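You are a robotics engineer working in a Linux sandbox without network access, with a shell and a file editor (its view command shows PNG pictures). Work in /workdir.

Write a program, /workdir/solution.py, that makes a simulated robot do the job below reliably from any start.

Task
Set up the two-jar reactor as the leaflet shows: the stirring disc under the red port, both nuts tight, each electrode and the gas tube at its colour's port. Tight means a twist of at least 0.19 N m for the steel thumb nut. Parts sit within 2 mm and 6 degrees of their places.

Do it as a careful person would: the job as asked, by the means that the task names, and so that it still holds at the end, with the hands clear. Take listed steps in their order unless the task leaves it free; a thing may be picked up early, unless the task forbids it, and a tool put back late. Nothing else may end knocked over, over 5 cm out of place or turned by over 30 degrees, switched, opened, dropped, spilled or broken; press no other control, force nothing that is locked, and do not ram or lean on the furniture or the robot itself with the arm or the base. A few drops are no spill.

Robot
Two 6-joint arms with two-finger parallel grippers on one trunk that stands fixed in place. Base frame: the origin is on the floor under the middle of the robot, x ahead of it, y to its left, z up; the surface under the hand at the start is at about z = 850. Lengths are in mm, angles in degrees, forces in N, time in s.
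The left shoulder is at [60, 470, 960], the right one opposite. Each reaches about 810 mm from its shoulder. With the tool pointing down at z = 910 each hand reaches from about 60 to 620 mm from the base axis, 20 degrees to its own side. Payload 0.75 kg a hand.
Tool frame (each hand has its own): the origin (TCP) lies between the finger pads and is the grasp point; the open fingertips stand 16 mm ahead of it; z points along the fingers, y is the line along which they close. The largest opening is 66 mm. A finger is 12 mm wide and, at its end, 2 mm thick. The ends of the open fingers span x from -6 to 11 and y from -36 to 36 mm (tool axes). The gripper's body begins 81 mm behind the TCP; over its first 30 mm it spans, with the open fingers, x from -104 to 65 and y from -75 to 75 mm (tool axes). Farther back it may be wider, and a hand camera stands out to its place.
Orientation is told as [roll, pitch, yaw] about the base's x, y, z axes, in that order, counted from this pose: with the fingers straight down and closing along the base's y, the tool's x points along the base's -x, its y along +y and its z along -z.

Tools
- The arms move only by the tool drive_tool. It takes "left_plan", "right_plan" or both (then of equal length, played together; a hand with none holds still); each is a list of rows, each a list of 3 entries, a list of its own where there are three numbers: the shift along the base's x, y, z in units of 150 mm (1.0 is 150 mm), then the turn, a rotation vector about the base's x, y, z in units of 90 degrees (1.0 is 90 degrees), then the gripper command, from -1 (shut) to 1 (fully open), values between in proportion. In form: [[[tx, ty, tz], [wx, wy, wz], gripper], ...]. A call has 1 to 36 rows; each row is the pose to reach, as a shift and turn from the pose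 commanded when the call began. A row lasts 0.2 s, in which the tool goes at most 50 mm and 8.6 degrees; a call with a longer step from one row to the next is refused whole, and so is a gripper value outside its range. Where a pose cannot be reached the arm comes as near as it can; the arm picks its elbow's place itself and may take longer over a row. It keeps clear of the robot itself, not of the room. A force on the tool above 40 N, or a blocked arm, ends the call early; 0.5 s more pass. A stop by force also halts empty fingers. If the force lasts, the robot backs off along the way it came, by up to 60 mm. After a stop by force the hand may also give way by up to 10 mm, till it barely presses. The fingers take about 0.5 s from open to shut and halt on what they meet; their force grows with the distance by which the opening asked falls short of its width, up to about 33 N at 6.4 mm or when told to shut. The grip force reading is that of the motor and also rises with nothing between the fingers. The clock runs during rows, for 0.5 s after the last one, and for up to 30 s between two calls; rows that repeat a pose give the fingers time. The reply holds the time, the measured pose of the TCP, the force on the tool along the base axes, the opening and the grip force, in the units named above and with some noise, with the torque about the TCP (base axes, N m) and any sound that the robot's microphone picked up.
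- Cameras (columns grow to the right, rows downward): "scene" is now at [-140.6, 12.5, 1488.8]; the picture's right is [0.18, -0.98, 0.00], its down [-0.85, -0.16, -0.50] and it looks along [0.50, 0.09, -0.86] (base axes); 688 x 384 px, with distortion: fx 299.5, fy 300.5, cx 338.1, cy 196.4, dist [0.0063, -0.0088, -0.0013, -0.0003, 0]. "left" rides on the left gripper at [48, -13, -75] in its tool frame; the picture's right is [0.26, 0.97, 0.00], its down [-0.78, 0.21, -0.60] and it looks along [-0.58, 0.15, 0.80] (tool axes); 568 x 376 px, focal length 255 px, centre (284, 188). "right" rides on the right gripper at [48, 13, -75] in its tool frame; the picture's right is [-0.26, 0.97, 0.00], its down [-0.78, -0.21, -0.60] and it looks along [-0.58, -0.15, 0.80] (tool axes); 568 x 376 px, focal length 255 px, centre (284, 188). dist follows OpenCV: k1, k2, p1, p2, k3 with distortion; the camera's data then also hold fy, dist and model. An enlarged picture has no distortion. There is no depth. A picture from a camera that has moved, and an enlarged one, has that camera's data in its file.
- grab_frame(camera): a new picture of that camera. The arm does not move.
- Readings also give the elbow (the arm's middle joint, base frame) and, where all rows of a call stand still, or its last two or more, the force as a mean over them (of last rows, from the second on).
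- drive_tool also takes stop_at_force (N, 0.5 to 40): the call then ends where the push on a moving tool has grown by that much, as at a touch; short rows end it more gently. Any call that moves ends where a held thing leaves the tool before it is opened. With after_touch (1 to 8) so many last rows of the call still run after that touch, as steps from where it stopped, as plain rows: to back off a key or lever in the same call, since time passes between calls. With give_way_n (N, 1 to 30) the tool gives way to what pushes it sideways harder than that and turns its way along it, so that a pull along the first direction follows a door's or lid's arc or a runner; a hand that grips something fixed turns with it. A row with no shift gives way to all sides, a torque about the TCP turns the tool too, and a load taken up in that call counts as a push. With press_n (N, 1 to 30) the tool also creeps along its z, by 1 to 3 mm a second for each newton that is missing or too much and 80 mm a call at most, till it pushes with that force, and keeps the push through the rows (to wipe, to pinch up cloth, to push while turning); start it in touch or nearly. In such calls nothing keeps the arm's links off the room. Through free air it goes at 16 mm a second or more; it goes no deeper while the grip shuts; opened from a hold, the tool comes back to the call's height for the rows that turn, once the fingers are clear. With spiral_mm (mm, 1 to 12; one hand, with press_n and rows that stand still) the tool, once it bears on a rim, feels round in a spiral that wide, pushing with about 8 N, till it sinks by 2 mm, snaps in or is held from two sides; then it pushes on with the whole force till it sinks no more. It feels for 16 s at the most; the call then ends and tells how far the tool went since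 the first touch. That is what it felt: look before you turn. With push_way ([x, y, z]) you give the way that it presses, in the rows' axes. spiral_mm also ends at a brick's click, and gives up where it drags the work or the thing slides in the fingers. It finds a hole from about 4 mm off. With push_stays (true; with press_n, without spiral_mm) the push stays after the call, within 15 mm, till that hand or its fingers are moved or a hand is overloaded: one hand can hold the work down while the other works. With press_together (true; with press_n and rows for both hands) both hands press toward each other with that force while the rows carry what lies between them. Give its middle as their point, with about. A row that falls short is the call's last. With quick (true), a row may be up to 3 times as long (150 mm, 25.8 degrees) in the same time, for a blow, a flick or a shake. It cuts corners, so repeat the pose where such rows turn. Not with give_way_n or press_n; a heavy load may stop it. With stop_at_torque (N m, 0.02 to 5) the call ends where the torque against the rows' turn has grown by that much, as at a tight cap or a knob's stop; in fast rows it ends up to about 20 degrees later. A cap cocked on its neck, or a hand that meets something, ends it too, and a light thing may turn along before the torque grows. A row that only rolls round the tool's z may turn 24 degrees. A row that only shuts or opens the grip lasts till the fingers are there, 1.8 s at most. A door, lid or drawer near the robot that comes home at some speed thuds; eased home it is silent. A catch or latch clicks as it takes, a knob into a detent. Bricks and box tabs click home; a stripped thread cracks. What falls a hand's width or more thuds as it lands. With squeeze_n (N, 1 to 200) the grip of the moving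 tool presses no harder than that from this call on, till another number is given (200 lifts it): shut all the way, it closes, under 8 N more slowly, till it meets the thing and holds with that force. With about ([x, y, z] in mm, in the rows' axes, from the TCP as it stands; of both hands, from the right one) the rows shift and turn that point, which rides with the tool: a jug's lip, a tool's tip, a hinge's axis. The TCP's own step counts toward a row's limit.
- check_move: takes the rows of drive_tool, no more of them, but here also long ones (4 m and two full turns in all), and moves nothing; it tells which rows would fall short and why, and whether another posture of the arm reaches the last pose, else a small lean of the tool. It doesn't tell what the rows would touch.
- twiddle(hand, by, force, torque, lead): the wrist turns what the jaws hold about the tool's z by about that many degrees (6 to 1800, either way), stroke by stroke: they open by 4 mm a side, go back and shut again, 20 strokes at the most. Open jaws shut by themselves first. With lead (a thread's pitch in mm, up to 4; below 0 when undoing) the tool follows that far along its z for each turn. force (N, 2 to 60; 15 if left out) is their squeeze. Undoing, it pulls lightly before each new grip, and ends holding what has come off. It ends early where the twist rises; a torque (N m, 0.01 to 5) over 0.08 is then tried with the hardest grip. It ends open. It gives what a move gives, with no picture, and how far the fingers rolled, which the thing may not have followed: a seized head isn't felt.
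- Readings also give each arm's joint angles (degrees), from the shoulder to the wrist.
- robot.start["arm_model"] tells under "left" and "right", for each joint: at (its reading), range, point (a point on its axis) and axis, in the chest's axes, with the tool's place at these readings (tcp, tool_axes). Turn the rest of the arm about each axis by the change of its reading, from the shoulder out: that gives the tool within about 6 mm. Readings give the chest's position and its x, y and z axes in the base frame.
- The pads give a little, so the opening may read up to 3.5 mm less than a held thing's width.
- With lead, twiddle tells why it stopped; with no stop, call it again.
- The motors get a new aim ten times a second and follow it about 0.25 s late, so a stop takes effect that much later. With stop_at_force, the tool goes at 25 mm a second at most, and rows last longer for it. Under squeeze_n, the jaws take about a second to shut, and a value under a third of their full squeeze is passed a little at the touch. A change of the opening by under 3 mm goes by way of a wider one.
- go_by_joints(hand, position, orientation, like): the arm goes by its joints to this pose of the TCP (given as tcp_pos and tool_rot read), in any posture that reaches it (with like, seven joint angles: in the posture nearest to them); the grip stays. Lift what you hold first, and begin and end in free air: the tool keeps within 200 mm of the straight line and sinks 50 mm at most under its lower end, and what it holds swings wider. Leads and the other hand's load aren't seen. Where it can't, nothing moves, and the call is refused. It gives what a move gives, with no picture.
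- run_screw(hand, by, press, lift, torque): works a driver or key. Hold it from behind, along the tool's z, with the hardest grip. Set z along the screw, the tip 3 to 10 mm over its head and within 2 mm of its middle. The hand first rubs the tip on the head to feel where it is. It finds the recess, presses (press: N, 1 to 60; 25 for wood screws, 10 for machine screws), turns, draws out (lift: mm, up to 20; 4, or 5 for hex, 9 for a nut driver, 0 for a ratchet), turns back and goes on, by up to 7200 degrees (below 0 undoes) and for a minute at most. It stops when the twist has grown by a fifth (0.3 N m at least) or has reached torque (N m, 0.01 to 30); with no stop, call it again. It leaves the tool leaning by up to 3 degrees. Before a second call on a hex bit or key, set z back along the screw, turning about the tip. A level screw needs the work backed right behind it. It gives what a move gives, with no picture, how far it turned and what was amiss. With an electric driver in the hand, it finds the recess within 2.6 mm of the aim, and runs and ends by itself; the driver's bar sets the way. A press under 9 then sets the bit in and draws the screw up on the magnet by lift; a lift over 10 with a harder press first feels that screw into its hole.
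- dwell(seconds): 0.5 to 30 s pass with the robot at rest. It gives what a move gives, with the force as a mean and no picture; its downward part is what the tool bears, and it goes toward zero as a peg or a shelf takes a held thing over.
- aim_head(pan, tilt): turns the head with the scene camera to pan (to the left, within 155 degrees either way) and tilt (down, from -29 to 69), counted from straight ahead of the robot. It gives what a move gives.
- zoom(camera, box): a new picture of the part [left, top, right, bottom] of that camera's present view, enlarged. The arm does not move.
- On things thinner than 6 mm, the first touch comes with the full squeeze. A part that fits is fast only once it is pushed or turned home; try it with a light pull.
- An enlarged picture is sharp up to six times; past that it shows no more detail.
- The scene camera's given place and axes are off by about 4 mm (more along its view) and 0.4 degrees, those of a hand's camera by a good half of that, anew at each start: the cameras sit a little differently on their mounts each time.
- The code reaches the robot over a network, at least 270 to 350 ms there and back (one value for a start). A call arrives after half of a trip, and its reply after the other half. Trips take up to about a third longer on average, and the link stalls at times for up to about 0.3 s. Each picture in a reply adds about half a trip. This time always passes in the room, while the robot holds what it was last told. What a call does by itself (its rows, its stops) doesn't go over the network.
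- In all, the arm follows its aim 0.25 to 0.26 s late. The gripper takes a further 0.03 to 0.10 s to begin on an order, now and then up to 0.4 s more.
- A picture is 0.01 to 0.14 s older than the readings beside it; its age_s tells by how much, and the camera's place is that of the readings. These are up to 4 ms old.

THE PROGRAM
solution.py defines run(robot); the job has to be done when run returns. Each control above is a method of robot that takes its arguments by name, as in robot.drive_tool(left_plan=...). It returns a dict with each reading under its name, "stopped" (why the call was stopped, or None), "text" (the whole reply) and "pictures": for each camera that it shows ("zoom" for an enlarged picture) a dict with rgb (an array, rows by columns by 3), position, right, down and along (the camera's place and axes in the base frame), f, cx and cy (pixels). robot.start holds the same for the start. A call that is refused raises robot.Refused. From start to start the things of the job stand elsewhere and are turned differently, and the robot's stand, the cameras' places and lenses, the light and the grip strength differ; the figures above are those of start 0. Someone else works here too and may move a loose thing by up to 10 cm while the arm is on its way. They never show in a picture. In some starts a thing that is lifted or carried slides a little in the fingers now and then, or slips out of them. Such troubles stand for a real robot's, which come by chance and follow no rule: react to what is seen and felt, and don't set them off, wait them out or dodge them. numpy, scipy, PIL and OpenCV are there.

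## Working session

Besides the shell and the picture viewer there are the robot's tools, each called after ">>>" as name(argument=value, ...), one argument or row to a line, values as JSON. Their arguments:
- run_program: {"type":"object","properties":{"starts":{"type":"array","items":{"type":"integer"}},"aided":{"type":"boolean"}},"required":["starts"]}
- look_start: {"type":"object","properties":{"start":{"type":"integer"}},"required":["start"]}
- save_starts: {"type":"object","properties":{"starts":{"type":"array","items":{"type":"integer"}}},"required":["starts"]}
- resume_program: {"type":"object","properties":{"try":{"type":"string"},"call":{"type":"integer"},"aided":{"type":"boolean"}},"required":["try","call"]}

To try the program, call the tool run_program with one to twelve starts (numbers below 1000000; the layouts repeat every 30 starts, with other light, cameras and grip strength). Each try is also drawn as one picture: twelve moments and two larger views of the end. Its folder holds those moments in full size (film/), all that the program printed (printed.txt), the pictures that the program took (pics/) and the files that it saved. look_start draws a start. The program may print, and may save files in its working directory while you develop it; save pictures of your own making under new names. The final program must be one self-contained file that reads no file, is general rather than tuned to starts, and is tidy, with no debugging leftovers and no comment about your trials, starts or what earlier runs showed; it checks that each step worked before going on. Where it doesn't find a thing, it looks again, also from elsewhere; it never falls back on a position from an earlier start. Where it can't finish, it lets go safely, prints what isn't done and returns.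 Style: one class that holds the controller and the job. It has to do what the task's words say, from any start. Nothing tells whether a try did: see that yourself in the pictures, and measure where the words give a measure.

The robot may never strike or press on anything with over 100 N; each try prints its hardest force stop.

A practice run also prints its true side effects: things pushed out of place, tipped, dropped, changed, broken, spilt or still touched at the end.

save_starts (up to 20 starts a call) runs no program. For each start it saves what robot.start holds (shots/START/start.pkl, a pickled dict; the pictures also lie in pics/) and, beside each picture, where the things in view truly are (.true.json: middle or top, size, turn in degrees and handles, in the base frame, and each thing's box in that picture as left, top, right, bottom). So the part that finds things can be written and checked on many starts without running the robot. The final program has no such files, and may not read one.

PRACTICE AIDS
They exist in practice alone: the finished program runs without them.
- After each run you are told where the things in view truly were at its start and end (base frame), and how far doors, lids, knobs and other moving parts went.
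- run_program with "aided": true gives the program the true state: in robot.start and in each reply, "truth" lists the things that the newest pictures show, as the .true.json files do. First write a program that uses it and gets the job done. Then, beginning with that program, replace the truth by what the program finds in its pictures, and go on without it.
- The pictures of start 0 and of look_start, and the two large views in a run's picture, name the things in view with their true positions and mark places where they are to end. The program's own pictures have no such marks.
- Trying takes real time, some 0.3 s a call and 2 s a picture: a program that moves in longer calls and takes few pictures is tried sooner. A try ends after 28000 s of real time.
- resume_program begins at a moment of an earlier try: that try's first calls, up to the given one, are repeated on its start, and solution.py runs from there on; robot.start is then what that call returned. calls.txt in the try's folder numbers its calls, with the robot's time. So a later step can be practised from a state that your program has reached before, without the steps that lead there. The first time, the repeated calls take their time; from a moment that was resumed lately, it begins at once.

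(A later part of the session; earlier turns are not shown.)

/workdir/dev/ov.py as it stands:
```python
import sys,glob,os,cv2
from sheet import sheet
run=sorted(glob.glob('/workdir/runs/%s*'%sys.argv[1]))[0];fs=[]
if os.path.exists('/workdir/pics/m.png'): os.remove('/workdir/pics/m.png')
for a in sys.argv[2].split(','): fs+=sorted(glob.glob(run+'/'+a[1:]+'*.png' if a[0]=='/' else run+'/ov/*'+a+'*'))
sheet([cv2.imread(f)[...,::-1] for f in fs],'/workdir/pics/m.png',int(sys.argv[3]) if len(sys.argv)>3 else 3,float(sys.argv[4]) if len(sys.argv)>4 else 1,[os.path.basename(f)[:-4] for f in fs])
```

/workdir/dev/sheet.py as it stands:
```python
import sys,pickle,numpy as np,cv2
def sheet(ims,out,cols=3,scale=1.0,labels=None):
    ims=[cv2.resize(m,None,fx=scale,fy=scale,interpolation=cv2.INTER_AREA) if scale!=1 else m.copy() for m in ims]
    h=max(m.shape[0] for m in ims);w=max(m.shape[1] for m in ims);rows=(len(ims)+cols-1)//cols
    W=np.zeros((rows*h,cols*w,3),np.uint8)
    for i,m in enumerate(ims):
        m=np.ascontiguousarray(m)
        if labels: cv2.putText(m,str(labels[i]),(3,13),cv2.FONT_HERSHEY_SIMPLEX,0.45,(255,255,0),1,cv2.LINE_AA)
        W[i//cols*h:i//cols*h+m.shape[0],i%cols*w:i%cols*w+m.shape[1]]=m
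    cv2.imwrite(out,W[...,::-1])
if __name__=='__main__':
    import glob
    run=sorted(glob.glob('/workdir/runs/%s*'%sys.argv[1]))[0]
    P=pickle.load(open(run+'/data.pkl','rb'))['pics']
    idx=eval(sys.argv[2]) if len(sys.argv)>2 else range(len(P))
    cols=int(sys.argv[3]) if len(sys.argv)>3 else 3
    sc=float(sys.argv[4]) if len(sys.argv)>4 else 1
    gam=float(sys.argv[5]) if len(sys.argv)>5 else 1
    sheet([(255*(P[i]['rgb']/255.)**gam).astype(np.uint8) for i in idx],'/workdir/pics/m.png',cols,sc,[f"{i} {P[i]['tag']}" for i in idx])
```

>>> run_program(
  starts=[0,1,2,5,8,15,17],
  aided=true,
)

```text
start 0: the program ran to its end; ended at 640 s after 240 calls; force stops 0; side effects: none; picture: runs/018_start0/film.png
truly, at the start (base frame, mm): cell jar middle [257.0, 287.0, 891.0], turned -3.0 degrees; sealing collar middle [342.0, 473.0, 857.0], turned 102.0 degrees; cell jar middle [341.0, 171.0, 891.0], turned 94.0 degrees; sealing collar middle [386.0, 379.0, 863.0], turned -17.0 degrees; stirring disc middle [323.0, 330.0, 861.0], turned 68.0 degrees; cell lid middle [243.0, -255.0, 861.0], turned -90.0 degrees; bushing middle [329.0, 226.0, 865.0], turned 105.0 degrees; bushing middle [214.0, 59.0, 865.0], turned 155.0 degrees; working electrode middle [380.0, -345.0, 912.0], turned -90.0 degrees; reference electrode middle [380.0, -165.0, 912.0], turned -90.0 degrees; counter electrode middle [380.0, -225.0, 912.0], turned -90.0 degrees; gas tube middle [380.0, -285.0, 915.0], turned -90.0 degrees; salt bridge middle [322.0, -255.0, 930.0], turned -90.0 degrees; steel thumb nut middle [368.0, 107.0, 862.0], turned 74.0 degrees; steel thumb nut middle [387.0, -117.0, 862.0], turned -25.0 degrees; set-up board middle [305.0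, 10.0, 891.0], turned -90.0 degrees
truly, at the end (base frame, mm): cell jar middle [257.0, 287.0, 891.0], turned -3.0 degrees; sealing collar middle [342.0, 473.0, 857.0], turned 102.0 degrees; cell jar middle [341.0, 171.0, 891.0], turned 94.0 degrees; sealing collar middle [386.0, 379.0, 863.0], turned -17.0 degrees; stirring disc middle [323.0, 330.0, 861.0], turned 68.0 degrees; cell lid middle [285.0, 10.0, 953.0], turned -90.0 degrees; bushing middle [300.0, 69.0, 958.0], turned -23.0 degrees; bushing middle [214.0, 59.0, 865.0], turned 155.0 degrees; bushing middle [435.0, -191.0, 859.0], turned 172.0 degrees; working electrode middle [380.0, -345.0, 912.0], turned -90.0 degrees; reference electrode middle [300.0, 69.0, 946.0], turned -21.0 degrees; counter electrode middle [380.0, -225.0, 912.0], turned -90.0 degrees; gas tube middle [299.0, -49.0, 940.0], turned -59.0 degrees; salt bridge middle [285.0, 10.0, 955.0], turned -90.0 degrees; steel thumb nut middle [285.0, 108.0, 967.0], turned -161.0 degrees; steel thumb nut middle [387.0, -117.0, 862.0], turned -25.0 degrees
truly, parts that move: heat knob turns from 0 (shut) to 280 (open) degrees: 0 at the start, 0 to 0 on the way, 0 at the end
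240 calls 60 pics cpu 65

start 1: the program ran to its end; ended at 708 s after 242 calls; force stops 0; side effects: none; picture: runs/018_start1/film.png
truly, at the start (base frame, mm): cell jar middle [378.0, 298.0, 891.0], turned -40.0 degrees; sealing collar middle [379.0, 439.0, 863.0], turned 55.0 degrees; cell jar middle [491.0, 229.0, 891.0], turned -28.0 degrees; sealing collar middle [524.0, 431.0, 863.0], turned 49.0 degrees; stirring disc middle [446.0, 349.0, 861.0], turned 126.0 degrees; cell lid middle [393.0, -205.0, 861.0], turned -90.0 degrees; bushing middle [378.0, 191.0, 865.0], turned 80.0 degrees; bushing middle [349.0, -6.0, 865.0], turned -178.0 degrees; working electrode middle [530.0, -295.0, 912.0], turned -90.0 degrees; reference electrode middle [530.0, -115.0, 912.0], turned -90.0 degrees; counter electrode middle [530.0, -175.0, 912.0], turned -90.0 degrees; gas tube middle [530.0, -235.0, 915.0], turned -90.0 degrees; salt bridge middle [472.0, -205.0, 930.0], turned -90.0 degrees; steel thumb nut middle [530.0, 165.0, 862.0], turned -90.0 degrees; steel thumb nut middle [525.0, -55.0, 862.0], turned -80.0 degrees; jar stand middle [435.0, 60.0, 913.0], turned -90.0 degrees
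truly, at the end (base frame, mm): cell jar middle [378.0, 298.0, 891.0], turned -40.0 degrees; sealing collar middle [379.0, 439.0, 863.0], turned 55.0 degrees; cell jar middle [491.0, 229.0, 891.0], turned -28.0 degrees; sealing collar middle [524.0, 431.0, 863.0], turned 49.0 degrees; stirring disc middle [446.0, 349.0, 861.0], turned 126.0 degrees; cell lid middle [434.0, 60.0, 953.0], turned -90.0 degrees; bushing middle [537.0, 60.0, 868.0], turned -70.0 degrees; bushing middle [378.0, 191.0, 865.0], turned 80.0 degrees; bushing middle [448.0, 119.0, 958.0], turned 126.0 degrees; working electrode middle [530.0, -295.0, 912.0], turned -90.0 degrees; reference electrode middle [448.0, 119.0, 946.0], turned 44.0 degrees; counter electrode middle [530.0, -175.0, 912.0], turned -90.0 degrees; gas tube middle [448.0, 1.0, 940.0], turned -120.0 degrees; salt bridge middle [434.0, 60.0, 955.0], turned -90.0 degrees; steel thumb nut middle [435.0, 158.0, 965.0], turned -75.0 degrees; steel thumb nut middle [525.0, -55.0, 862.0], turned -80.0 degrees
242 calls 62 pics cpu 65

start 2: the program ran to its end; ended at 736 s after 238 calls; force stops 0; side effects: none; picture: runs/018_start2/film.png
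truly, at the start (base frame, mm): cell jar middle [357.0, 190.0, 891.0], turned -90.0 degrees; sealing collar middle [339.0, 317.0, 863.0], turned 94.0 degrees; cell jar middle [455.0, 190.0, 891.0], turned -90.0 degrees; sealing collar middle [431.0, 302.0, 863.0], turned -114.0 degrees; stirring disc middle [383.0, 408.0, 858.0], turned 29.0 degrees; cell lid middle [369.0, -293.0, 861.0], turned 91.0 degrees; bushing middle [454.0, -19.0, 864.0], turned -96.0 degrees; bushing middle [309.0, 107.0, 865.0], turned 59.0 degrees; working electrode middle [480.0, -345.0, 912.0], turned -90.0 degrees; reference electrode middle [480.0, -165.0, 912.0], turned -90.0 degrees; counter electrode middle [480.0, -225.0, 912.0], turned -90.0 degrees; gas tube middle [480.0, -285.0, 915.0], turned -90.0 degrees; salt bridge middle [422.0, -255.0, 930.0], turned -90.0 degrees; steel thumb nut middle [480.0, 115.0, 862.0], turned -90.0 degrees; jar stand middle [385.0, 10.0, 913.0], turned -90.0 degrees; set-up board middle [405.0, 10.0, 891.0], turned -90.0 degrees
truly, at the end (base frame, mm): cell jar middle [357.0, 190.0, 891.0], turned -90.0 degrees; sealing collar middle [339.0, 317.0, 863.0], turned 93.0 degrees; cell jar middle [455.0, 190.0, 891.0], turned -90.0 degrees; sealing collar middle [431.0, 302.0, 863.0], turned -114.0 degrees; cell lid middle [389.0, 12.0, 953.0], turned -93.0 degrees; bushing middle [331.0, 102.0, 865.0], turned 117.0 degrees; working electrode middle [480.0, -345.0, 912.0], turned -90.0 degrees; counter electrode middle [480.0, -225.0, 912.0], turned -90.0 degrees; gas tube middle [400.0, -48.0, 940.0], turned -48.0 degrees; salt bridge middle [389.0, 11.0, 955.0], turned -93.0 degrees; steel thumb nut middle [394.0, 109.0, 966.0], turned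 59.0 degrees; notebook middle [430.0, -695.0, 856.0], turned -94.0 degrees
truly, parts that move: heat knob turns from 0 (shut) to 280 (open) degrees: 0 at the start, 0 to 0 on the way, 0 at the end; stirring speed knob turns from 0 (shut) to 280 (open) degrees: 0 at the start, 0 to 0 on the way, 0 at the end
238 calls 64 pics cpu 53

start 5: the program ran to its end; ended at 609 s after 222 calls; force stops 0; side effects: none; picture: runs/018_start5/film.png
truly, at the start (base frame, mm): cell jar middle [357.0, 190.0, 891.0], turned -90.0 degrees; sealing collar middle [339.0, 351.0, 863.0], turned 21.0 degrees; cell jar middle [446.0, 224.0, 891.0], turned 138.0 degrees; sealing collar middle [488.0, 374.0, 863.0], turned -75.0 degrees; stirring disc middle [371.0, 459.0, 855.0], turned 46.0 degrees; cell lid middle [319.0, -252.0, 861.0], turned -90.0 degrees; bushing middle [447.0, 4.0, 865.0], turned 49.0 degrees; bushing middle [389.0, -152.0, 865.0], turned 126.0 degrees; bushing middle [552.0, -163.0, 859.0], turned 75.0 degrees; working electrode middle [480.0, -345.0, 912.0], turned -90.0 degrees; reference electrode middle [480.0, -165.0, 912.0], turned -90.0 degrees; counter electrode middle [480.0, -225.0, 912.0], turned -90.0 degrees; gas tube middle [480.0, -285.0, 915.0], turned -90.0 degrees; salt bridge middle [422.0, -255.0, 930.0], turned -90.0 degrees; steel thumb nut middle [478.0, 126.0, 862.0], turned 101.0 degrees; notebook middle [430.0, -695.0, 856.0], turned -94.0 degrees
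truly, at the end (base frame, mm): cell jar middle [357.0, 190.0, 891.0], turned -90.0 degrees; sealing collar middle [339.0, 351.0, 863.0], turned 21.0 degrees; cell jar middle [446.0, 224.0, 891.0], turned 138.0 degrees; sealing collar middle [488.0, 374.0, 863.0], turned -75.0 degrees; cell lid middle [384.0, 10.0, 953.0], turned -90.0 degrees; bushing middle [447.0, 4.0, 865.0], turned 49.0 degrees; bushing middle [398.0, 69.0, 958.0], turned 96.0 degrees; working electrode middle [480.0, -345.0, 912.0], turned -90.0 degrees; reference electrode middle [398.0, 69.0, 946.0], turned -82.0 degrees; counter electrode middle [480.0, -225.0, 912.0], turned -90.0 degrees; gas tube middle [398.0, -49.0, 940.0], turned -61.0 degrees; salt bridge middle [384.0, 9.0, 955.0], turned -90.0 degrees; steel thumb nut middle [384.0, 109.0, 968.0], turned 54.0 degrees; notebook middle [430.0, -695.0, 856.0], turned -94.0 degrees
truly, parts that move: heat knob turns from 0 (shut) to 280 (open) degrees: 0 at the start, 0 to 0 on the way, 0 at the end; stirring speed knob turns from 0 (shut) to 280 (open) degrees: 0 at the start, 0 to 0 on the way, 0 at the end
222 calls 60 pics cpu 49

start 8: the program ran to its end; ended at 600 s after 235 calls; force stops 0; side effects: none; picture: runs/018_start8/film.png
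truly, at the start (base frame, mm): cell jar middle [257.0, 240.0, 891.0], turned -90.0 degrees; sealing collar middle [266.0, 507.0, 857.0], turned -48.0 degrees; cell jar middle [355.0, 240.0, 891.0], turned -90.0 degrees; sealing collar middle [417.0, 419.0, 863.0], turned -98.0 degrees; stirring disc middle [323.0, 420.0, 861.0], turned -173.0 degrees; cell lid middle [243.0, -205.0, 861.0], turned -90.0 degrees; bushing middle [346.0, 107.0, 865.0], turned 179.0 degrees; bushing middle [450.0, -174.0, 859.0], turned 11.0 degrees; working electrode middle [380.0, -295.0, 912.0], turned -90.0 degrees; reference electrode middle [380.0, -115.0, 912.0], turned -90.0 degrees; counter electrode middle [380.0, -175.0, 912.0], turned -90.0 degrees; gas tube middle [380.0, -235.0, 915.0], turned -90.0 degrees; salt bridge middle [322.0, -205.0, 930.0], turned -90.0 degrees; steel thumb nut middle [380.0, 165.0, 862.0], turned -90.0 degrees; steel thumb nut middle [359.0, 50.0, 862.0], turned -168.0 degrees; set-up board middle [305.0, 60.0, 891.0], turned -90.0 degrees
truly, at the end (base frame, mm): cell jar middle [257.0, 240.0, 891.0], turned -90.0 degrees; sealing collar middle [266.0, 507.0, 857.0], turned -48.0 degrees; cell jar middle [355.0, 240.0, 891.0], turned -90.0 degrees; sealing collar middle [418.0, 419.0, 863.0], turned -99.0 degrees; stirring disc middle [323.0, 420.0, 861.0], turned -173.0 degrees; cell lid middle [285.0, 60.0, 953.0], turned -90.0 degrees; bushing middle [299.0, 118.0, 958.0], turned -22.0 degrees; bushing middle [450.0, -174.0, 859.0], turned 11.0 degrees; working electrode middle [380.0, -295.0, 912.0], turned -90.0 degrees; reference electrode middle [300.0, 118.0, 946.0], turned -115.0 degrees; counter electrode middle [380.0, -175.0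, 912.0], turned -90.0 degrees; gas tube middle [300.0, 1.0, 940.0], turned -30.0 degrees; salt bridge middle [285.0, 59.0, 955.0], turned -90.0 degrees; steel thumb nut middle [380.0, 165.0, 862.0], turned -90.0 degrees; steel thumb nut middle [285.0, 159.0, 965.0], turned -28.0 degrees; notebook middle [330.0, -645.0, 856.0], turned -94.0 degrees
truly, parts that move: heat knob turns from 0 (shut) to 280 (open) degrees: 0 at the start, 0 to 0 on the way, 0 at the end
235 calls 59 pics cpu 50

start 15: the program ran to its end; ended at 456 s after 203 calls; force stops 0; side effects: none; picture: runs/018_start15/film.png
truly, at the start (base frame, mm): cell jar middle [422.0, 159.0, 891.0], turned 121.0 degrees; sealing collar middle [408.0, 427.0, 857.0], turned -87.0 degrees; cell jar middle [505.0, 140.0, 891.0], turned -90.0 degrees; sealing collar middle [518.0, 322.0, 863.0], turned 13.0 degrees; stirring disc middle [448.0, 237.0, 861.0], turned -150.0 degrees; cell lid middle [427.0, -287.0, 861.0], turned -89.0 degrees; bushing middle [605.0, -197.0, 859.0], turned -18.0 degrees; bushing middle [497.0, 208.0, 865.0], turned -35.0 degrees; working electrode middle [530.0, -395.0, 912.0], turned -90.0 degrees; reference electrode middle [530.0, -215.0, 912.0], turned -90.0 degrees; counter electrode middle [530.0, -275.0, 912.0], turned -90.0 degrees; gas tube middle [530.0, -335.0, 915.0], turned -90.0 degrees; salt bridge middle [472.0, -305.0, 930.0], turned -90.0 degrees; steel thumb nut middle [507.0, 78.0, 862.0], turned -42.0 degrees; jar stand middle [435.0, -40.0, 913.0], turned -90.0 degrees; notebook middle [480.0, -745.0, 856.0], turned -94.0 degrees
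truly, at the end (base frame, mm): cell jar middle [422.0, 160.0, 891.0], turned 121.0 degrees; sealing collar middle [408.0, 427.0, 857.0], turned -87.0 degrees; cell jar middle [505.0, 141.0, 891.0], turned -90.0 degrees; sealing collar middle [518.0, 323.0, 863.0], turned 13.0 degrees; cell lid middle [434.0, -39.0, 953.0], turned -90.0 degrees; bushing middle [449.0, 19.0, 958.0], turned 22.0 degrees; reference electrode middle [448.0, 19.0, 946.0], turned -154.0 degrees; gas tube middle [448.0, -99.0, 940.0], turned -43.0 degrees; salt bridge middle [435.0, -39.0, 955.0], turned -90.0 degrees; steel thumb nut middle [507.0, 79.0, 862.0], turned -42.0 degrees; notebook middle [480.0, -745.0, 856.0], turned -94.0 degrees
truly, parts that move: heat knob turns from 0 (shut) to 280 (open) degrees: 0 at the start, 0 to 0 on the way, 0 at the end; stirring speed knob turns from 0 (shut) to 280 (open) degrees: 0 at the start, 0 to 0 on the way, 0 at the end
nut no way to take a nut
nut no way to take a nut
203 calls 55 pics cpu 80

start 17: the program ran to its end; ended at 421 s after 227 calls; force stops 0; side effects: none; picture: runs/018_start17/film.png
truly, at the start (base frame, mm): cell jar middle [257.0, 340.0, 891.0], turned -90.0 degrees; sealing collar middle [387.0, 604.0, 857.0], turned -39.0 degrees; cell jar middle [355.0, 340.0, 891.0], turned -90.0 degrees; sealing collar middle [341.0, 449.0, 863.0], turned 105.0 degrees; stirring disc middle [277.0, 515.0, 861.0], turned -84.0 degrees; cell lid middle [243.0, -105.0, 861.0], turned -90.0 degrees; bushing middle [356.0, 109.0, 865.0], turned -119.0 degrees; bushing middle [213.0, 66.0, 865.0], turned 14.0 degrees; bushing middle [293.0, 7.0, 865.0], turned -16.0 degrees; reference electrode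 middle [380.0, -15.0, 912.0], turned -90.0 degrees; counter electrode middle [380.0, -75.0, 912.0], turned -90.0 degrees; gas tube middle [380.0, -135.0, 915.0], turned -90.0 degrees; salt bridge middle [322.0, -105.0, 930.0], turned -90.0 degrees; steel thumb nut middle [390.0, 252.0, 862.0], turned -18.0 degrees; steel thumb nut middle [380.0, 55.0, 862.0], turned -90.0 degrees; set-up board middle [305.0, 160.0, 891.0], turned -90.0 degrees
truly, at the end (base frame, mm): cell jar middle [257.0, 340.0, 891.0], turned -90.0 degrees; sealing collar middle [387.0, 604.0, 857.0], turned -39.0 degrees; cell jar middle [355.0, 340.0, 891.0], turned -90.0 degrees; sealing collar middle [341.0, 449.0, 863.0], turned 105.0 degrees; stirring disc middle [277.0, 515.0, 861.0], turned -84.0 degrees; cell lid middle [284.0, 159.0, 953.0], turned -90.0 degrees; bushing middle [213.0, 66.0, 865.0], turned 14.0 degrees; bushing middle [293.0, 7.0, 865.0], turned -16.0 degrees; working electrode middle [380.0, -195.0, 912.0], turned -90.0 degrees; reference electrode middle [299.0, 218.0, 946.0], turned -29.0 degrees; counter electrode middle [380.0, -75.0, 912.0], turned -90.0 degrees; gas tube middle [299.0, 100.0, 940.0], turned -121.0 degrees; salt bridge middle [284.0, 159.0, 955.0], turned -90.0 degrees; steel thumb nut middle [289.0, 305.0, 862.0], turned -176.0 degrees; steel thumb nut middle [380.0, 55.0, 862.0], turned -90.0 degrees; notebook middle [330.0, -545.0, 856.0], turned -94.0 degrees
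227 calls 58 pics cpu 53
```

```bash
cd /workdir; grep -v ' look \|checkpoint\|fingers' runs/018_start0/log.txt | cut -c1-170; grep twiddle runs/018_start*/calls.log | cut -c10-420
```

```text
34 74s pull right [-55.9 -324.0 27.7 180.0 25.0 170.0] 4.20 [-24.0 0.0 0.0 0.0 0.0 0.0]
38 84s pressed [2.3 3.6 -0.5 0.9 -0.4 -0.1] [-0.2 -0.2 1.0]
39 87s pulled [-21.2 -2.0 -2.2] [4.7 -0.4 6.2] None
43 92s examine sc 0.98 n 486 [-1.5 -0.2 0.6 -0.0 -0.1 2.0]
43 92s lid [-54.3 -266.7 0.6 -0.0 -0.1 -8.3]
43 92s truth [('lid', '[-55.0 -267.0 5.0]', 0)]
43 92s pull right [-59.5 -206.3 28.3 180.0 25.0 180.0] 2.18 [-20.4 0.0 0.0 0.0 0.0 0.0]
46 99s pressed [0.1 -0.7 -2.1 -0.3 -0.2 -0.1] [-3.0 -3.0 13.0]
47 102s pulled [-15.6 -1.5 -0.2] [4.4 3.8 4.6] None
51 106s examine sc 0.97 n 498 [-3.5 -0.3 -0.1 -0.0 -0.0 0.0]
51 106s lid [-65.2 -264.6 0.5 -0.0 -0.1 -0.9]
51 106s truth [('lid', '[-65.0 -265.0 5.0]', 0)]
51 106s plan lid right 10 0.46 [0.0 0.0 92.0 0.0 0.0 0.0]
54 114s examine sc 0.99 n 313 [-0.2 -0.3 0.3 -0.0 -0.0 0.1]
59 123s grip [-0.2 0.3 -0.1 0.2 0.1 -0.1] 55.70
63 130s held sc 0.94 n 286 [0.1 -0.3 0.6 -0.2 0.1 0.0]
63 130s host sc 0.00 n 0 [0.0 0.0 0.0 0.0 0.0 0.0]
71 141s over [0.6 -0.6 23.6 -0.1 -0.3 0.1] [0.8 2.2 -0.9]
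72 142s down 17.06 [0.5 -0.6 19.6 -0.1 -0.3 0.1] [0.7 0.8 -1.6] None
73 144s down 13.07 [0.5 -0.6 13.8 0.0 -0.3 0.1] [-0.3 1.1 -1.5] None
74 146s down -2 [-0.0 0.3 1.0 0.2 0.1 -0.0] [0.0 -0.3 6.8] None
75 147s down -2 [0.3 0.7 0.9 0.5 -0.1 0.0] [-0.7 0.3 11.6] None
76 147s end
76 147s in True
79 152s truth [('lid', '[0.0 1.0 97.0]', 0)]
79 152s plan nut left 5 36.35 [0.0 98.0 102.0 0.0 0.0 0.0]
84 184s examine sc 0.74 n 92 [0.1 -0.3 -0.1 0.0 0.0 0.0]
91 195s grip [0.2 0.4 -0.1 0.1 0.2 0.3] 24.20
96 209s held sc 0.52 n 74 [1.3 0.1 0.7 -0.1 0.2 0.0]
96 209s host sc 0.73 n 94 [0.4 0.2 0.0 -0.0 -0.0 0.0]
104 219s over [-1.3 -0.1 14.0 0.1 0.2 -0.0] [0.5 -1.3 -0.5]
105 221s press [-1.6 -0.3 9.2 -0.1 0.1 0.0] [2.7 -4.4 1.3] None
107 228s started 126 [-2.4 -1.0 6.4 -0.8 0.2 -120.0] [0.1 -3.1 2.3] None
110 231s nut
110 231s truth [('nut', '[0.0 98.0 115.0]', 0), ('nut', '[102.0 -127.0 6.0]', 0)]
116 240s regrip 0.00 [-0.1 -1.6 -0.5 -0.3 0.1 0.1]
117 308s twiddle [-4.6 1.0 -10.1 0.0 -0.9 -148.3] 65.90 None
118 308s nut
118 308s truth [('nut', '[0.0 98.0 112.0]', 0), ('nut', '[102.0 -127.0 6.0]', 0)]
119 374s twiddle [-0.6 -1.1 -10.0 -0.1 -1.1 -142.1] 65.90 None
120 374s nut
120 374s truth [('nut', '[1.0 98.0 111.0]', 0), ('nut', '[102.0 -127.0 6.0]', 0)]
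121 410s twiddle [-0.2 -1.2 -10.8 -1.1 0.9 39.5] 25.20 the grip shut on nothing
122 410s nut
122 410s truth [('nut', '[0.0 98.0 111.0]', 0), ('nut', '[102.0 -127.0 6.0]', 0)]
124 413s truth [('nut', '[0.0 98.0 111.0]', 0), ('nut', '[102.0 -127.0 6.0]', 0), ('jar stand', '[0.0 0.0 57.0]', 0)]
124 413s plan bushing left -5 0.11 [14.0 59.0 93.0 0.0 0.0 15.0]
127 421s examine sc 0.91 n 81 [-0.0 -0.4 -0.1 -0.0 -0.1 -0.0]
132 430s grip [-0.7 0.6 -1.4 -0.2 -0.2 -0.1] 14.60
136 438s held sc 0.54 n 60 [0.6 0.4 0.3 0.2 -0.8 -0.0]
136 438s host sc 0.75 n 121 [0.1 0.0 0.1 -0.0 0.0 -0.0]
144 449s over [-0.1 -0.1 11.0 -0.1 0.1 0.1] [1.8 -1.6 1.4]
145 450s down 4.54 [-0.5 -0.3 6.4 -0.0 -0.3 -0.2] [0.6 -0.5 2.2] None
146 452s down -0.12 [-0.7 0.6 1.2 0.0 -0.2 -0.2] [0.2 0.9 3.8] None
147 453s down -2 [-0.1 0.4 0.6 -0.2 0.2 -0.1] [-2.2 3.3 8.0] None
148 453s end
148 453s in True
151 456s truth [('bushing', '[14.0 59.0 102.0]', 0), ('bushing', '[-71.0 49.0 9.0]', 0), ('jar stand', '[0.0 0.0 57.0]', 0)]
151 456s plan green right 30 4.56 [14.0 59.0 39.0 0.0 0.0 60.0]
155 467s examine sc 0.58 n 104 [1.0 0.3 -0.0 -0.0 -0.0 0.0]
160 476s grip [0.4 -0.3 -0.5 0.1 0.1 -0.0] 12.80
164 485s held sc 0.62 n 141 [0.3 0.4 0.5 0.2 -0.2 -0.0]
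164 485s host sc 0.62 n 48 [-0.3 0.3 0.0 0.0 0.0 -0.0]
172 495s over [-0.2 2.7 75.7 0.3 -0.1 0.2] [0.3 -0.4 0.8]
173 497s down 69.16 [-0.8 1.3 72.3 0.3 0.0 0.0] [1.9 4.0 5.4] None
174 498s down 65.77 [-0.7 1.0 72.3 1.0 -0.3 0.0] [1.7 3.7 8.0] None
175 498s stall
176 516s spiral [-0.8 -1.7 70.3 1.8 -0.8 -1.3] [-0.3 -0.8 9.4] None
177 518s down 63.76 [0.7 1.8 69.8 1.1 -0.3 0.6] [-1.4 -4.6 14.1] None
178 518s stall
179 535s spiral [-2.0 -4.5 67.4 -0.5 0.6 0.1] [-1.4 -1.5 8.5] None
180 538s down 45.45 [-0.8 -2.4 67.2 1.8 -1.2 0.9] [0.1 1.4 19.7] None
181 538s end
181 538s in False
184 542s truth [('green', '[15.0 59.0 90.0]', 0), ('jar stand', '[0.0 0.0 57.0]', 0)]
184 542s plan blue right 10 0.44 [14.0 -59.0 32.0 0.0 0.0 30.0]
187 548s examine sc 0.70 n 115 [0.0 0.4 -0.0 0.0 0.0 0.0]
194 559s grip [0.7 0.2 0.7 0.1 -0.0 -0.2] 14.60
198 566s held sc 0.50 n 144 [0.5 0.2 0.1 -0.8 0.4 -0.0]
198 566s host sc 0.82 n 280 [0.1 0.3 0.1 0.0 0.0 0.0]
203 574s over [-0.3 0.6 73.8 0.3 -0.1 -0.0] [-0.1 -0.1 1.6]
204 576s down 67.25 [0.5 -0.9 65.0 -0.1 -0.1 -0.0] [1.0 0.3 1.2] None
205 578s down 43.04 [2.4 -0.2 44.4 0.1 -0.1 -0.2] [1.6 3.1 1.5] None
206 580s down 22.41 [-0.2 -1.5 20.1 0.0 0.0 -0.0] [0.4 1.0 2.2] None
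207 582s down -1.93 [0.7 -0.1 -0.3 0.0 -0.0 0.1] [-0.3 -0.7 6.1] None
208 582s end
208 582s in True
211 588s truth [('blue', '[15.0 -59.0 84.0]', 0)]
211 588s plan bridge right 20 2.68 [0.0 0.0 40.0 0.0 0.0 0.0]
214 593s examine sc 0.66 n 93 [-0.6 -0.8 -0.1 -0.1 -0.1 -0.3]
219 602s grip [0.3 -0.4 -1.5 -0.0 -0.4 -0.1] 6.50
223 610s held sc 0.78 n 95 [0.0 0.3 0.0 0.9 -0.6 -0.1]
223 610s host sc 0.86 n 144 [-0.4 0.3 0.0 -0.0 0.0 0.0]
231 621s over [-0.6 -0.2 64.1 -0.2 0.1 0.0] [2.1 4.5 1.1]
232 622s down 57.58 [0.9 0.6 58.1 0.5 -0.0 0.0] [2.6 5.5 2.8] None
233 624s down 36.06 [0.1 -0.4 37.5 0.1 -0.2 0.1] [2.7 6.0 1.3] None
234 627s down 15.50 [0.0 -0.6 14.3 0.1 0.1 -0.0] [2.4 5.5 0.8] None
235 629s down -2 [-0.3 -0.2 0.2 0.2 0.1 0.1] [1.1 1.1 4.8] None
236 629s end
236 629s in True
239 634s truth [('bridge', '[0.0 0.0 99.0]', 0), ('jar stand', '[0.0 0.0 57.0]', 0)]
start0/calls.log:117 308.3 twiddle {'hand': 'left', 'by': 1800, 'force': 15, 'torque': 0.26, 'lead': 1} None | fingers rolled: 870.0 / strokes: 6
start0/calls.log:119 374.1 twiddle {'hand': 'left', 'by': 1800, 'force': 15, 'torque': 0.26, 'lead': 1} None | fingers rolled: 540.0 / strokes: 5
start0/calls.log:121 410.2 twiddle {'hand': 'left', 'by': 1800, 'force': 15, 'torque': 0.26, 'lead': 1} the grip shut on nothing | fingers rolled: 0.0 / strokes: 0 / stopped: the grip shut on nothing
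start1/calls.log:109 296.1 twiddle {'hand': 'left', 'by': 1800, 'force': 15, 'torque': 0.26, 'lead': 1} None | fingers rolled: 630.0 / strokes: 9
start1/calls.log:111 365.9 twiddle {'hand': 'left', 'by': 1800, 'force': 15, 'torque': 0.26, 'lead': 1} None | fingers rolled: 885.0 / strokes: 6
start1/calls.log:113 427.6 twiddle {'hand': 'left', 'by': 1800, 'force': 15, 'torque': 0.26, 'lead': 1} None | fingers rolled: 651.0 / strokes: 7
start1/calls.log:115 467.4 twiddle {'hand': 'left', 'by': 1800, 'force': 15, 'torque': 0.26, 'lead': 1} the grip shut on nothing | fingers rolled: 132.0 / strokes: 3 / stopped: the grip shut on nothing
start17/calls.log:117 223.2 twiddle {'hand': 'left', 'by': 1800, 'force': 15, 'torque': 0.26, 'lead': 1} the jaws are shut, and hold nothing | heard: thud / fingers rolled: 0.0 / strokes: 0 / stopped: the jaws are shut, and hold nothing
start2/calls.log:110 292.0 twiddle {'hand': 'left', 'by': 1800, 'force': 15, 'torque': 0.26, 'lead': 1} None | fingers rolled: 870.0 / strokes: 7
start2/calls.log:112 353.6 twiddle {'hand': 'left', 'by': 1800, 'force': 15, 'torque': 0.26, 'lead': 1} None | fingers rolled: 340.0 / strokes: 3
start2/calls.log:114 442.9 twiddle {'hand': 'left', 'by': 1800, 'force': 15, 'torque': 0.26, 'lead': 1} None | fingers rolled: 515.0 / strokes: 5
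start2/calls.log:116 448.9 twiddle {'hand': 'left', 'by': 1800, 'force': 15, 'torque': 0.26, 'lead': 1} the jaws are shut, and hold nothing | fingers rolled: 0.0 / strokes: 0 / stopped: the jaws are shut, and hold nothing
start5/calls.log:96 260.0 twiddle {'hand': 'left', 'by': 1800, 'force': 15, 'torque': 0.26, 'lead': 1} None | fingers rolled: 451.0 / strokes: 6
start5/calls.log:98 336.2 twiddle {'hand': 'left', 'by': 1800, 'force': 15, 'torque': 0.26, 'lead': 1} the grip shut on nothing | fingers rolled: 557.0 / strokes: 5 / stopped: the grip shut on nothing
start8/calls.log:115 285.0 twiddle {'hand': 'left', 'by': 1800, 'force': 15, 'torque': 0.26, 'lead': 1} None | fingers rolled: 1050.0 / strokes: 7
start8/calls.log:117 350.5 twiddle {'hand': 'left', 'by': 1800, 'force': 15, 'torque': 0.26, 'lead': 1} None | fingers rolled: 720.0 / strokes: 5
start8/calls.log:119 401.6 twiddle {'hand': 'left', 'by': 1800, 'force': 15, 'torque': 0.26, 'lead': 1} the twist at the wrist rose to the torque asked for | fingers rolled: 309.0 / strokes: 5 / stopped: the twist at the wrist rose to the torque asked for
```

```bash
cd /workdir && for r in 1 2 5 8 17; do echo == $r; awk '/plan nut/{p=1} /plan bushing/{p=0} p' runs/018_start$r/log.txt | grep -v ' look \|checkpoint\|nut$\|examine' | sed "s/, ('nut', '\[[0-9.-]* [0-9.-]* [0-9]\.0\]', 0)//; s/, ('jar stand.*//" | cut -c1-130; done; cd dev;  python3 ov.py 018_start0 096_held,096_host,_nut 3 .8
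```

```text
== 1
82 165s plan nut left 5 34.37 [0.0 98.0 102.0 0.0 0.0 0.0]
91 199s grip [-0.5 1.1 -1.0 0.3 0.1 0.1] 24.90
95 205s held sc 0.56 n 80 [0.2 0.0 0.1 -0.0 1.3 0.1]
95 205s host sc 0.83 n 155 [0.1 0.2 0.2 -0.0 -0.0 0.0]
97 209s over [-0.3 0.3 15.2 -0.1 0.2 0.0] [3.6 -3.4 0.0]
98 211s press [0.7 0.8 7.1 -0.1 -0.3 0.0] [4.7 -3.3 1.9] None
99 216s started 126 [-2.1 1.6 5.1 -3.5 2.3 -119.8] [-6.3 4.7 4.0] None
102 220s truth [('nut', '[0.0 98.0 115.0]', 0)]
108 230s regrip 0.00 [-0.0 -0.6 2.4 -0.4 -0.4 0.2]
109 296s twiddle [-1.8 3.6 0.8 -0.7 1.3 -146.3] 38.40 None
110 296s truth [('nut', '[0.0 98.0 113.0]', 0)]
111 366s twiddle [-0.5 3.4 -0.3 -0.7 1.3 -161.1] 58.40 None
112 366s truth [('nut', '[0.0 98.0 110.0]', 0)]
113 428s twiddle [1.5 3.7 -0.4 -0.3 1.2 -156.6] 38.60 None
114 428s truth [('nut', '[0.0 98.0 109.0]', 0)]
115 467s twiddle [7.1 1.1 3.5 -0.6 1.0 -176.8] 0.00 the grip shut on nothing
116 467s truth [('nut', '[0.0 98.0 109.0]', 0)]
118 470s truth [('nut', '[0.0 98.0 109.0]', 0)]
== 2
76 154s plan nut left 5 24.72 [0.0 98.0 102.0 0.0 0.0 0.0]
89 182s grip [0.4 0.4 -0.3 0.3 -0.3 -0.0] 25.10
94 194s held sc 0.50 n 81 [0.5 0.1 -0.0 -0.0 0.9 0.0]
94 194s host sc 0.37 n 88 [0.1 0.2 0.0 0.0 -0.0 -0.0]
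101 203s over [-0.0 -0.6 14.5 -0.1 -0.0 0.2] [-2.6 3.0 -1.9]
102 205s press [1.7 -1.5 11.6 -0.5 -0.3 0.3] [-0.7 0.9 8.2] None
103 211s started 126 [-0.7 -0.3 6.3 -1.2 0.3 -119.4] [-1.5 0.3 4.1] None
106 214s truth [('nut', '[0.0 98.0 115.0]', 0)]
109 221s regrip 0.00 [-0.4 -0.8 0.8 -0.5 0.0 0.1]
110 292s twiddle [-0.0 -0.1 -8.6 0.6 -1.8 -172.8] 65.70 None
111 292s truth [('nut', '[0.0 98.0 112.0]', 0)]
112 354s twiddle [1.1 -0.5 -7.8 0.4 -2.3 -152.4] 66.00 None
113 354s truth [('nut', '[1.0 98.0 111.0]', 0)]
114 443s twiddle [14.8 7.7 -10.4 -0.2 -0.2 -76.9] 66.00 None
115 443s truth [('nut', '[9.0 98.0 110.0]', 0)]
116 449s twiddle [23.2 12.9 -8.0 0.2 -0.8 -76.1] 0.00 the jaws are shut, and hold nothing
117 449s truth [('nut', '[9.0 98.0 110.0]', 0)]
119 451s truth [('nut', '[9.0 99.0 110.0]', 0)
== 5
64 142s plan nut left -5 0.11 [0.0 98.0 102.0 0.0 0.0 30.0]
74 165s grip [-0.5 0.4 0.2 0.1 0.1 0.2] 24.40
78 171s held sc 0.65 n 74 [0.4 0.4 0.1 0.1 -0.0 0.0]
78 171s host sc 0.97 n 113 [0.1 0.3 0.2 -0.0 -0.0 0.0]
86 182s over [-0.4 0.9 13.4 0.0 0.1 -0.1] [2.2 -2.8 -0.7]
87 184s press [-0.4 1.5 11.7 -0.0 -0.1 -0.1] [1.7 -2.3 3.3] None
89 191s started 126 [-0.2 1.5 6.5 -1.0 1.3 -120.3] [-4.0 5.0 4.6] None
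92 194s truth [('nut', '[0.0 98.0 115.0]', 0)]
95 200s regrip 0.00 [0.1 0.5 0.3 -0.0 0.2 0.2]
96 260s twiddle [3.0 2.0 -5.3 0.8 -0.9 -148.0] 66.10 None
97 260s truth [('nut', '[0.0 98.0 113.0]', 0)]
98 336s twiddle [18.6 19.1 -13.9 1.2 -0.9 -75.4] 0.00 the grip shut on nothing
99 336s truth [('nut', '[-1.0 98.0 112.0]', 0)]
101 339s truth [('nut', '[-1.0 98.0 112.0]', 0)
== 8
81 151s plan nut left 5 11.82 [0.0 98.0 102.0 0.0 0.0 0.0]
92 178s grip [0.5 -0.5 -1.0 0.1 0.2 0.3] 24.30
97 191s held sc 0.53 n 74 [-0.5 0.1 -0.1 -0.1 0.7 0.0]
97 191s host sc 0.39 n 99 [0.2 0.1 0.0 -0.0 -0.0 0.0]
102 198s over [0.1 -0.3 14.0 -0.2 0.0 0.1] [1.5 -2.1 -1.0]
103 200s press [0.4 -1.5 11.0 -0.8 -0.4 0.1] [1.4 -1.3 2.8] None
105 207s started 126 [-1.2 1.1 5.4 -0.7 1.4 -119.9] [1.4 -0.9 0.7] None
108 210s truth [('nut', '[95.0 105.0 6.0]', 0), ('nut', '[0.0 98.0 115.0]', 0)]
114 220s regrip 0.00 [0.4 -0.3 -0.6 -0.1 0.4 0.1]
115 285s twiddle [-0.5 0.9 -8.8 -0.9 0.1 -147.7] 39.20 None
116 285s truth [('nut', '[95.0 105.0 6.0]', 0), ('nut', '[0.0 98.0 112.0]', 0)]
117 350s twiddle [-0.0 0.5 -8.7 -0.9 0.0 -146.7] 66.00 None
118 350s truth [('nut', '[95.0 105.0 6.0]', 0), ('nut', '[0.0 98.0 110.0]', 0)]
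119 402s twiddle [-1.0 1.6 -8.7 -0.6 -0.2 -80.8] 38.20 the twist at the wrist rose to the torque asked for
120 402s truth [('nut', '[95.0 105.0 6.0]', 0), ('nut', '[0.0 99.0 109.0]', 0)]
122 404s truth [('nut', '[95.0 105.0 6.0]', 0), ('nut', '[0.0 99.0 109.0]', 0)
== 17
90 170s plan nut left 5 7.77 [0.0 98.0 102.0 0.0 0.0 0.0]
99 185s grip [-0.2 0.2 0.4 -0.1 0.0 -0.1] 24.30
104 196s held sc 0.56 n 73 [-1.4 0.1 -0.6 0.0 1.8 0.0]
104 196s host sc 0.88 n 83 [0.2 0.1 0.1 -0.0 0.0 0.0]
108 202s over [-0.3 0.4 14.1 0.1 -0.1 -0.3] [0.6 -1.2 -3.1]
109 204s press [0.8 -1.3 13.0 -0.4 -0.5 -0.4] [0.8 -0.8 0.5] None
110 209s started 126 [-1.6 2.0 11.0 -2.7 2.0 -119.6] [-1.2 1.4 4.0] None
113 212s truth [('nut', '[-15.0 101.0 115.0]', 90)]
116 219s regrip 0.00 [0.5 0.6 -0.1 -0.3 0.0 0.3]
117 223s twiddle [0.5 0.8 -0.9 -0.3 0.1 0.3] 0.10 the jaws are shut, and hold nothing
118 223s truth [('nut', '[4.0 145.0 6.0]', 0)]
120 226s truth [('nut', '[4.0 145.0 6.0]', 0)
```

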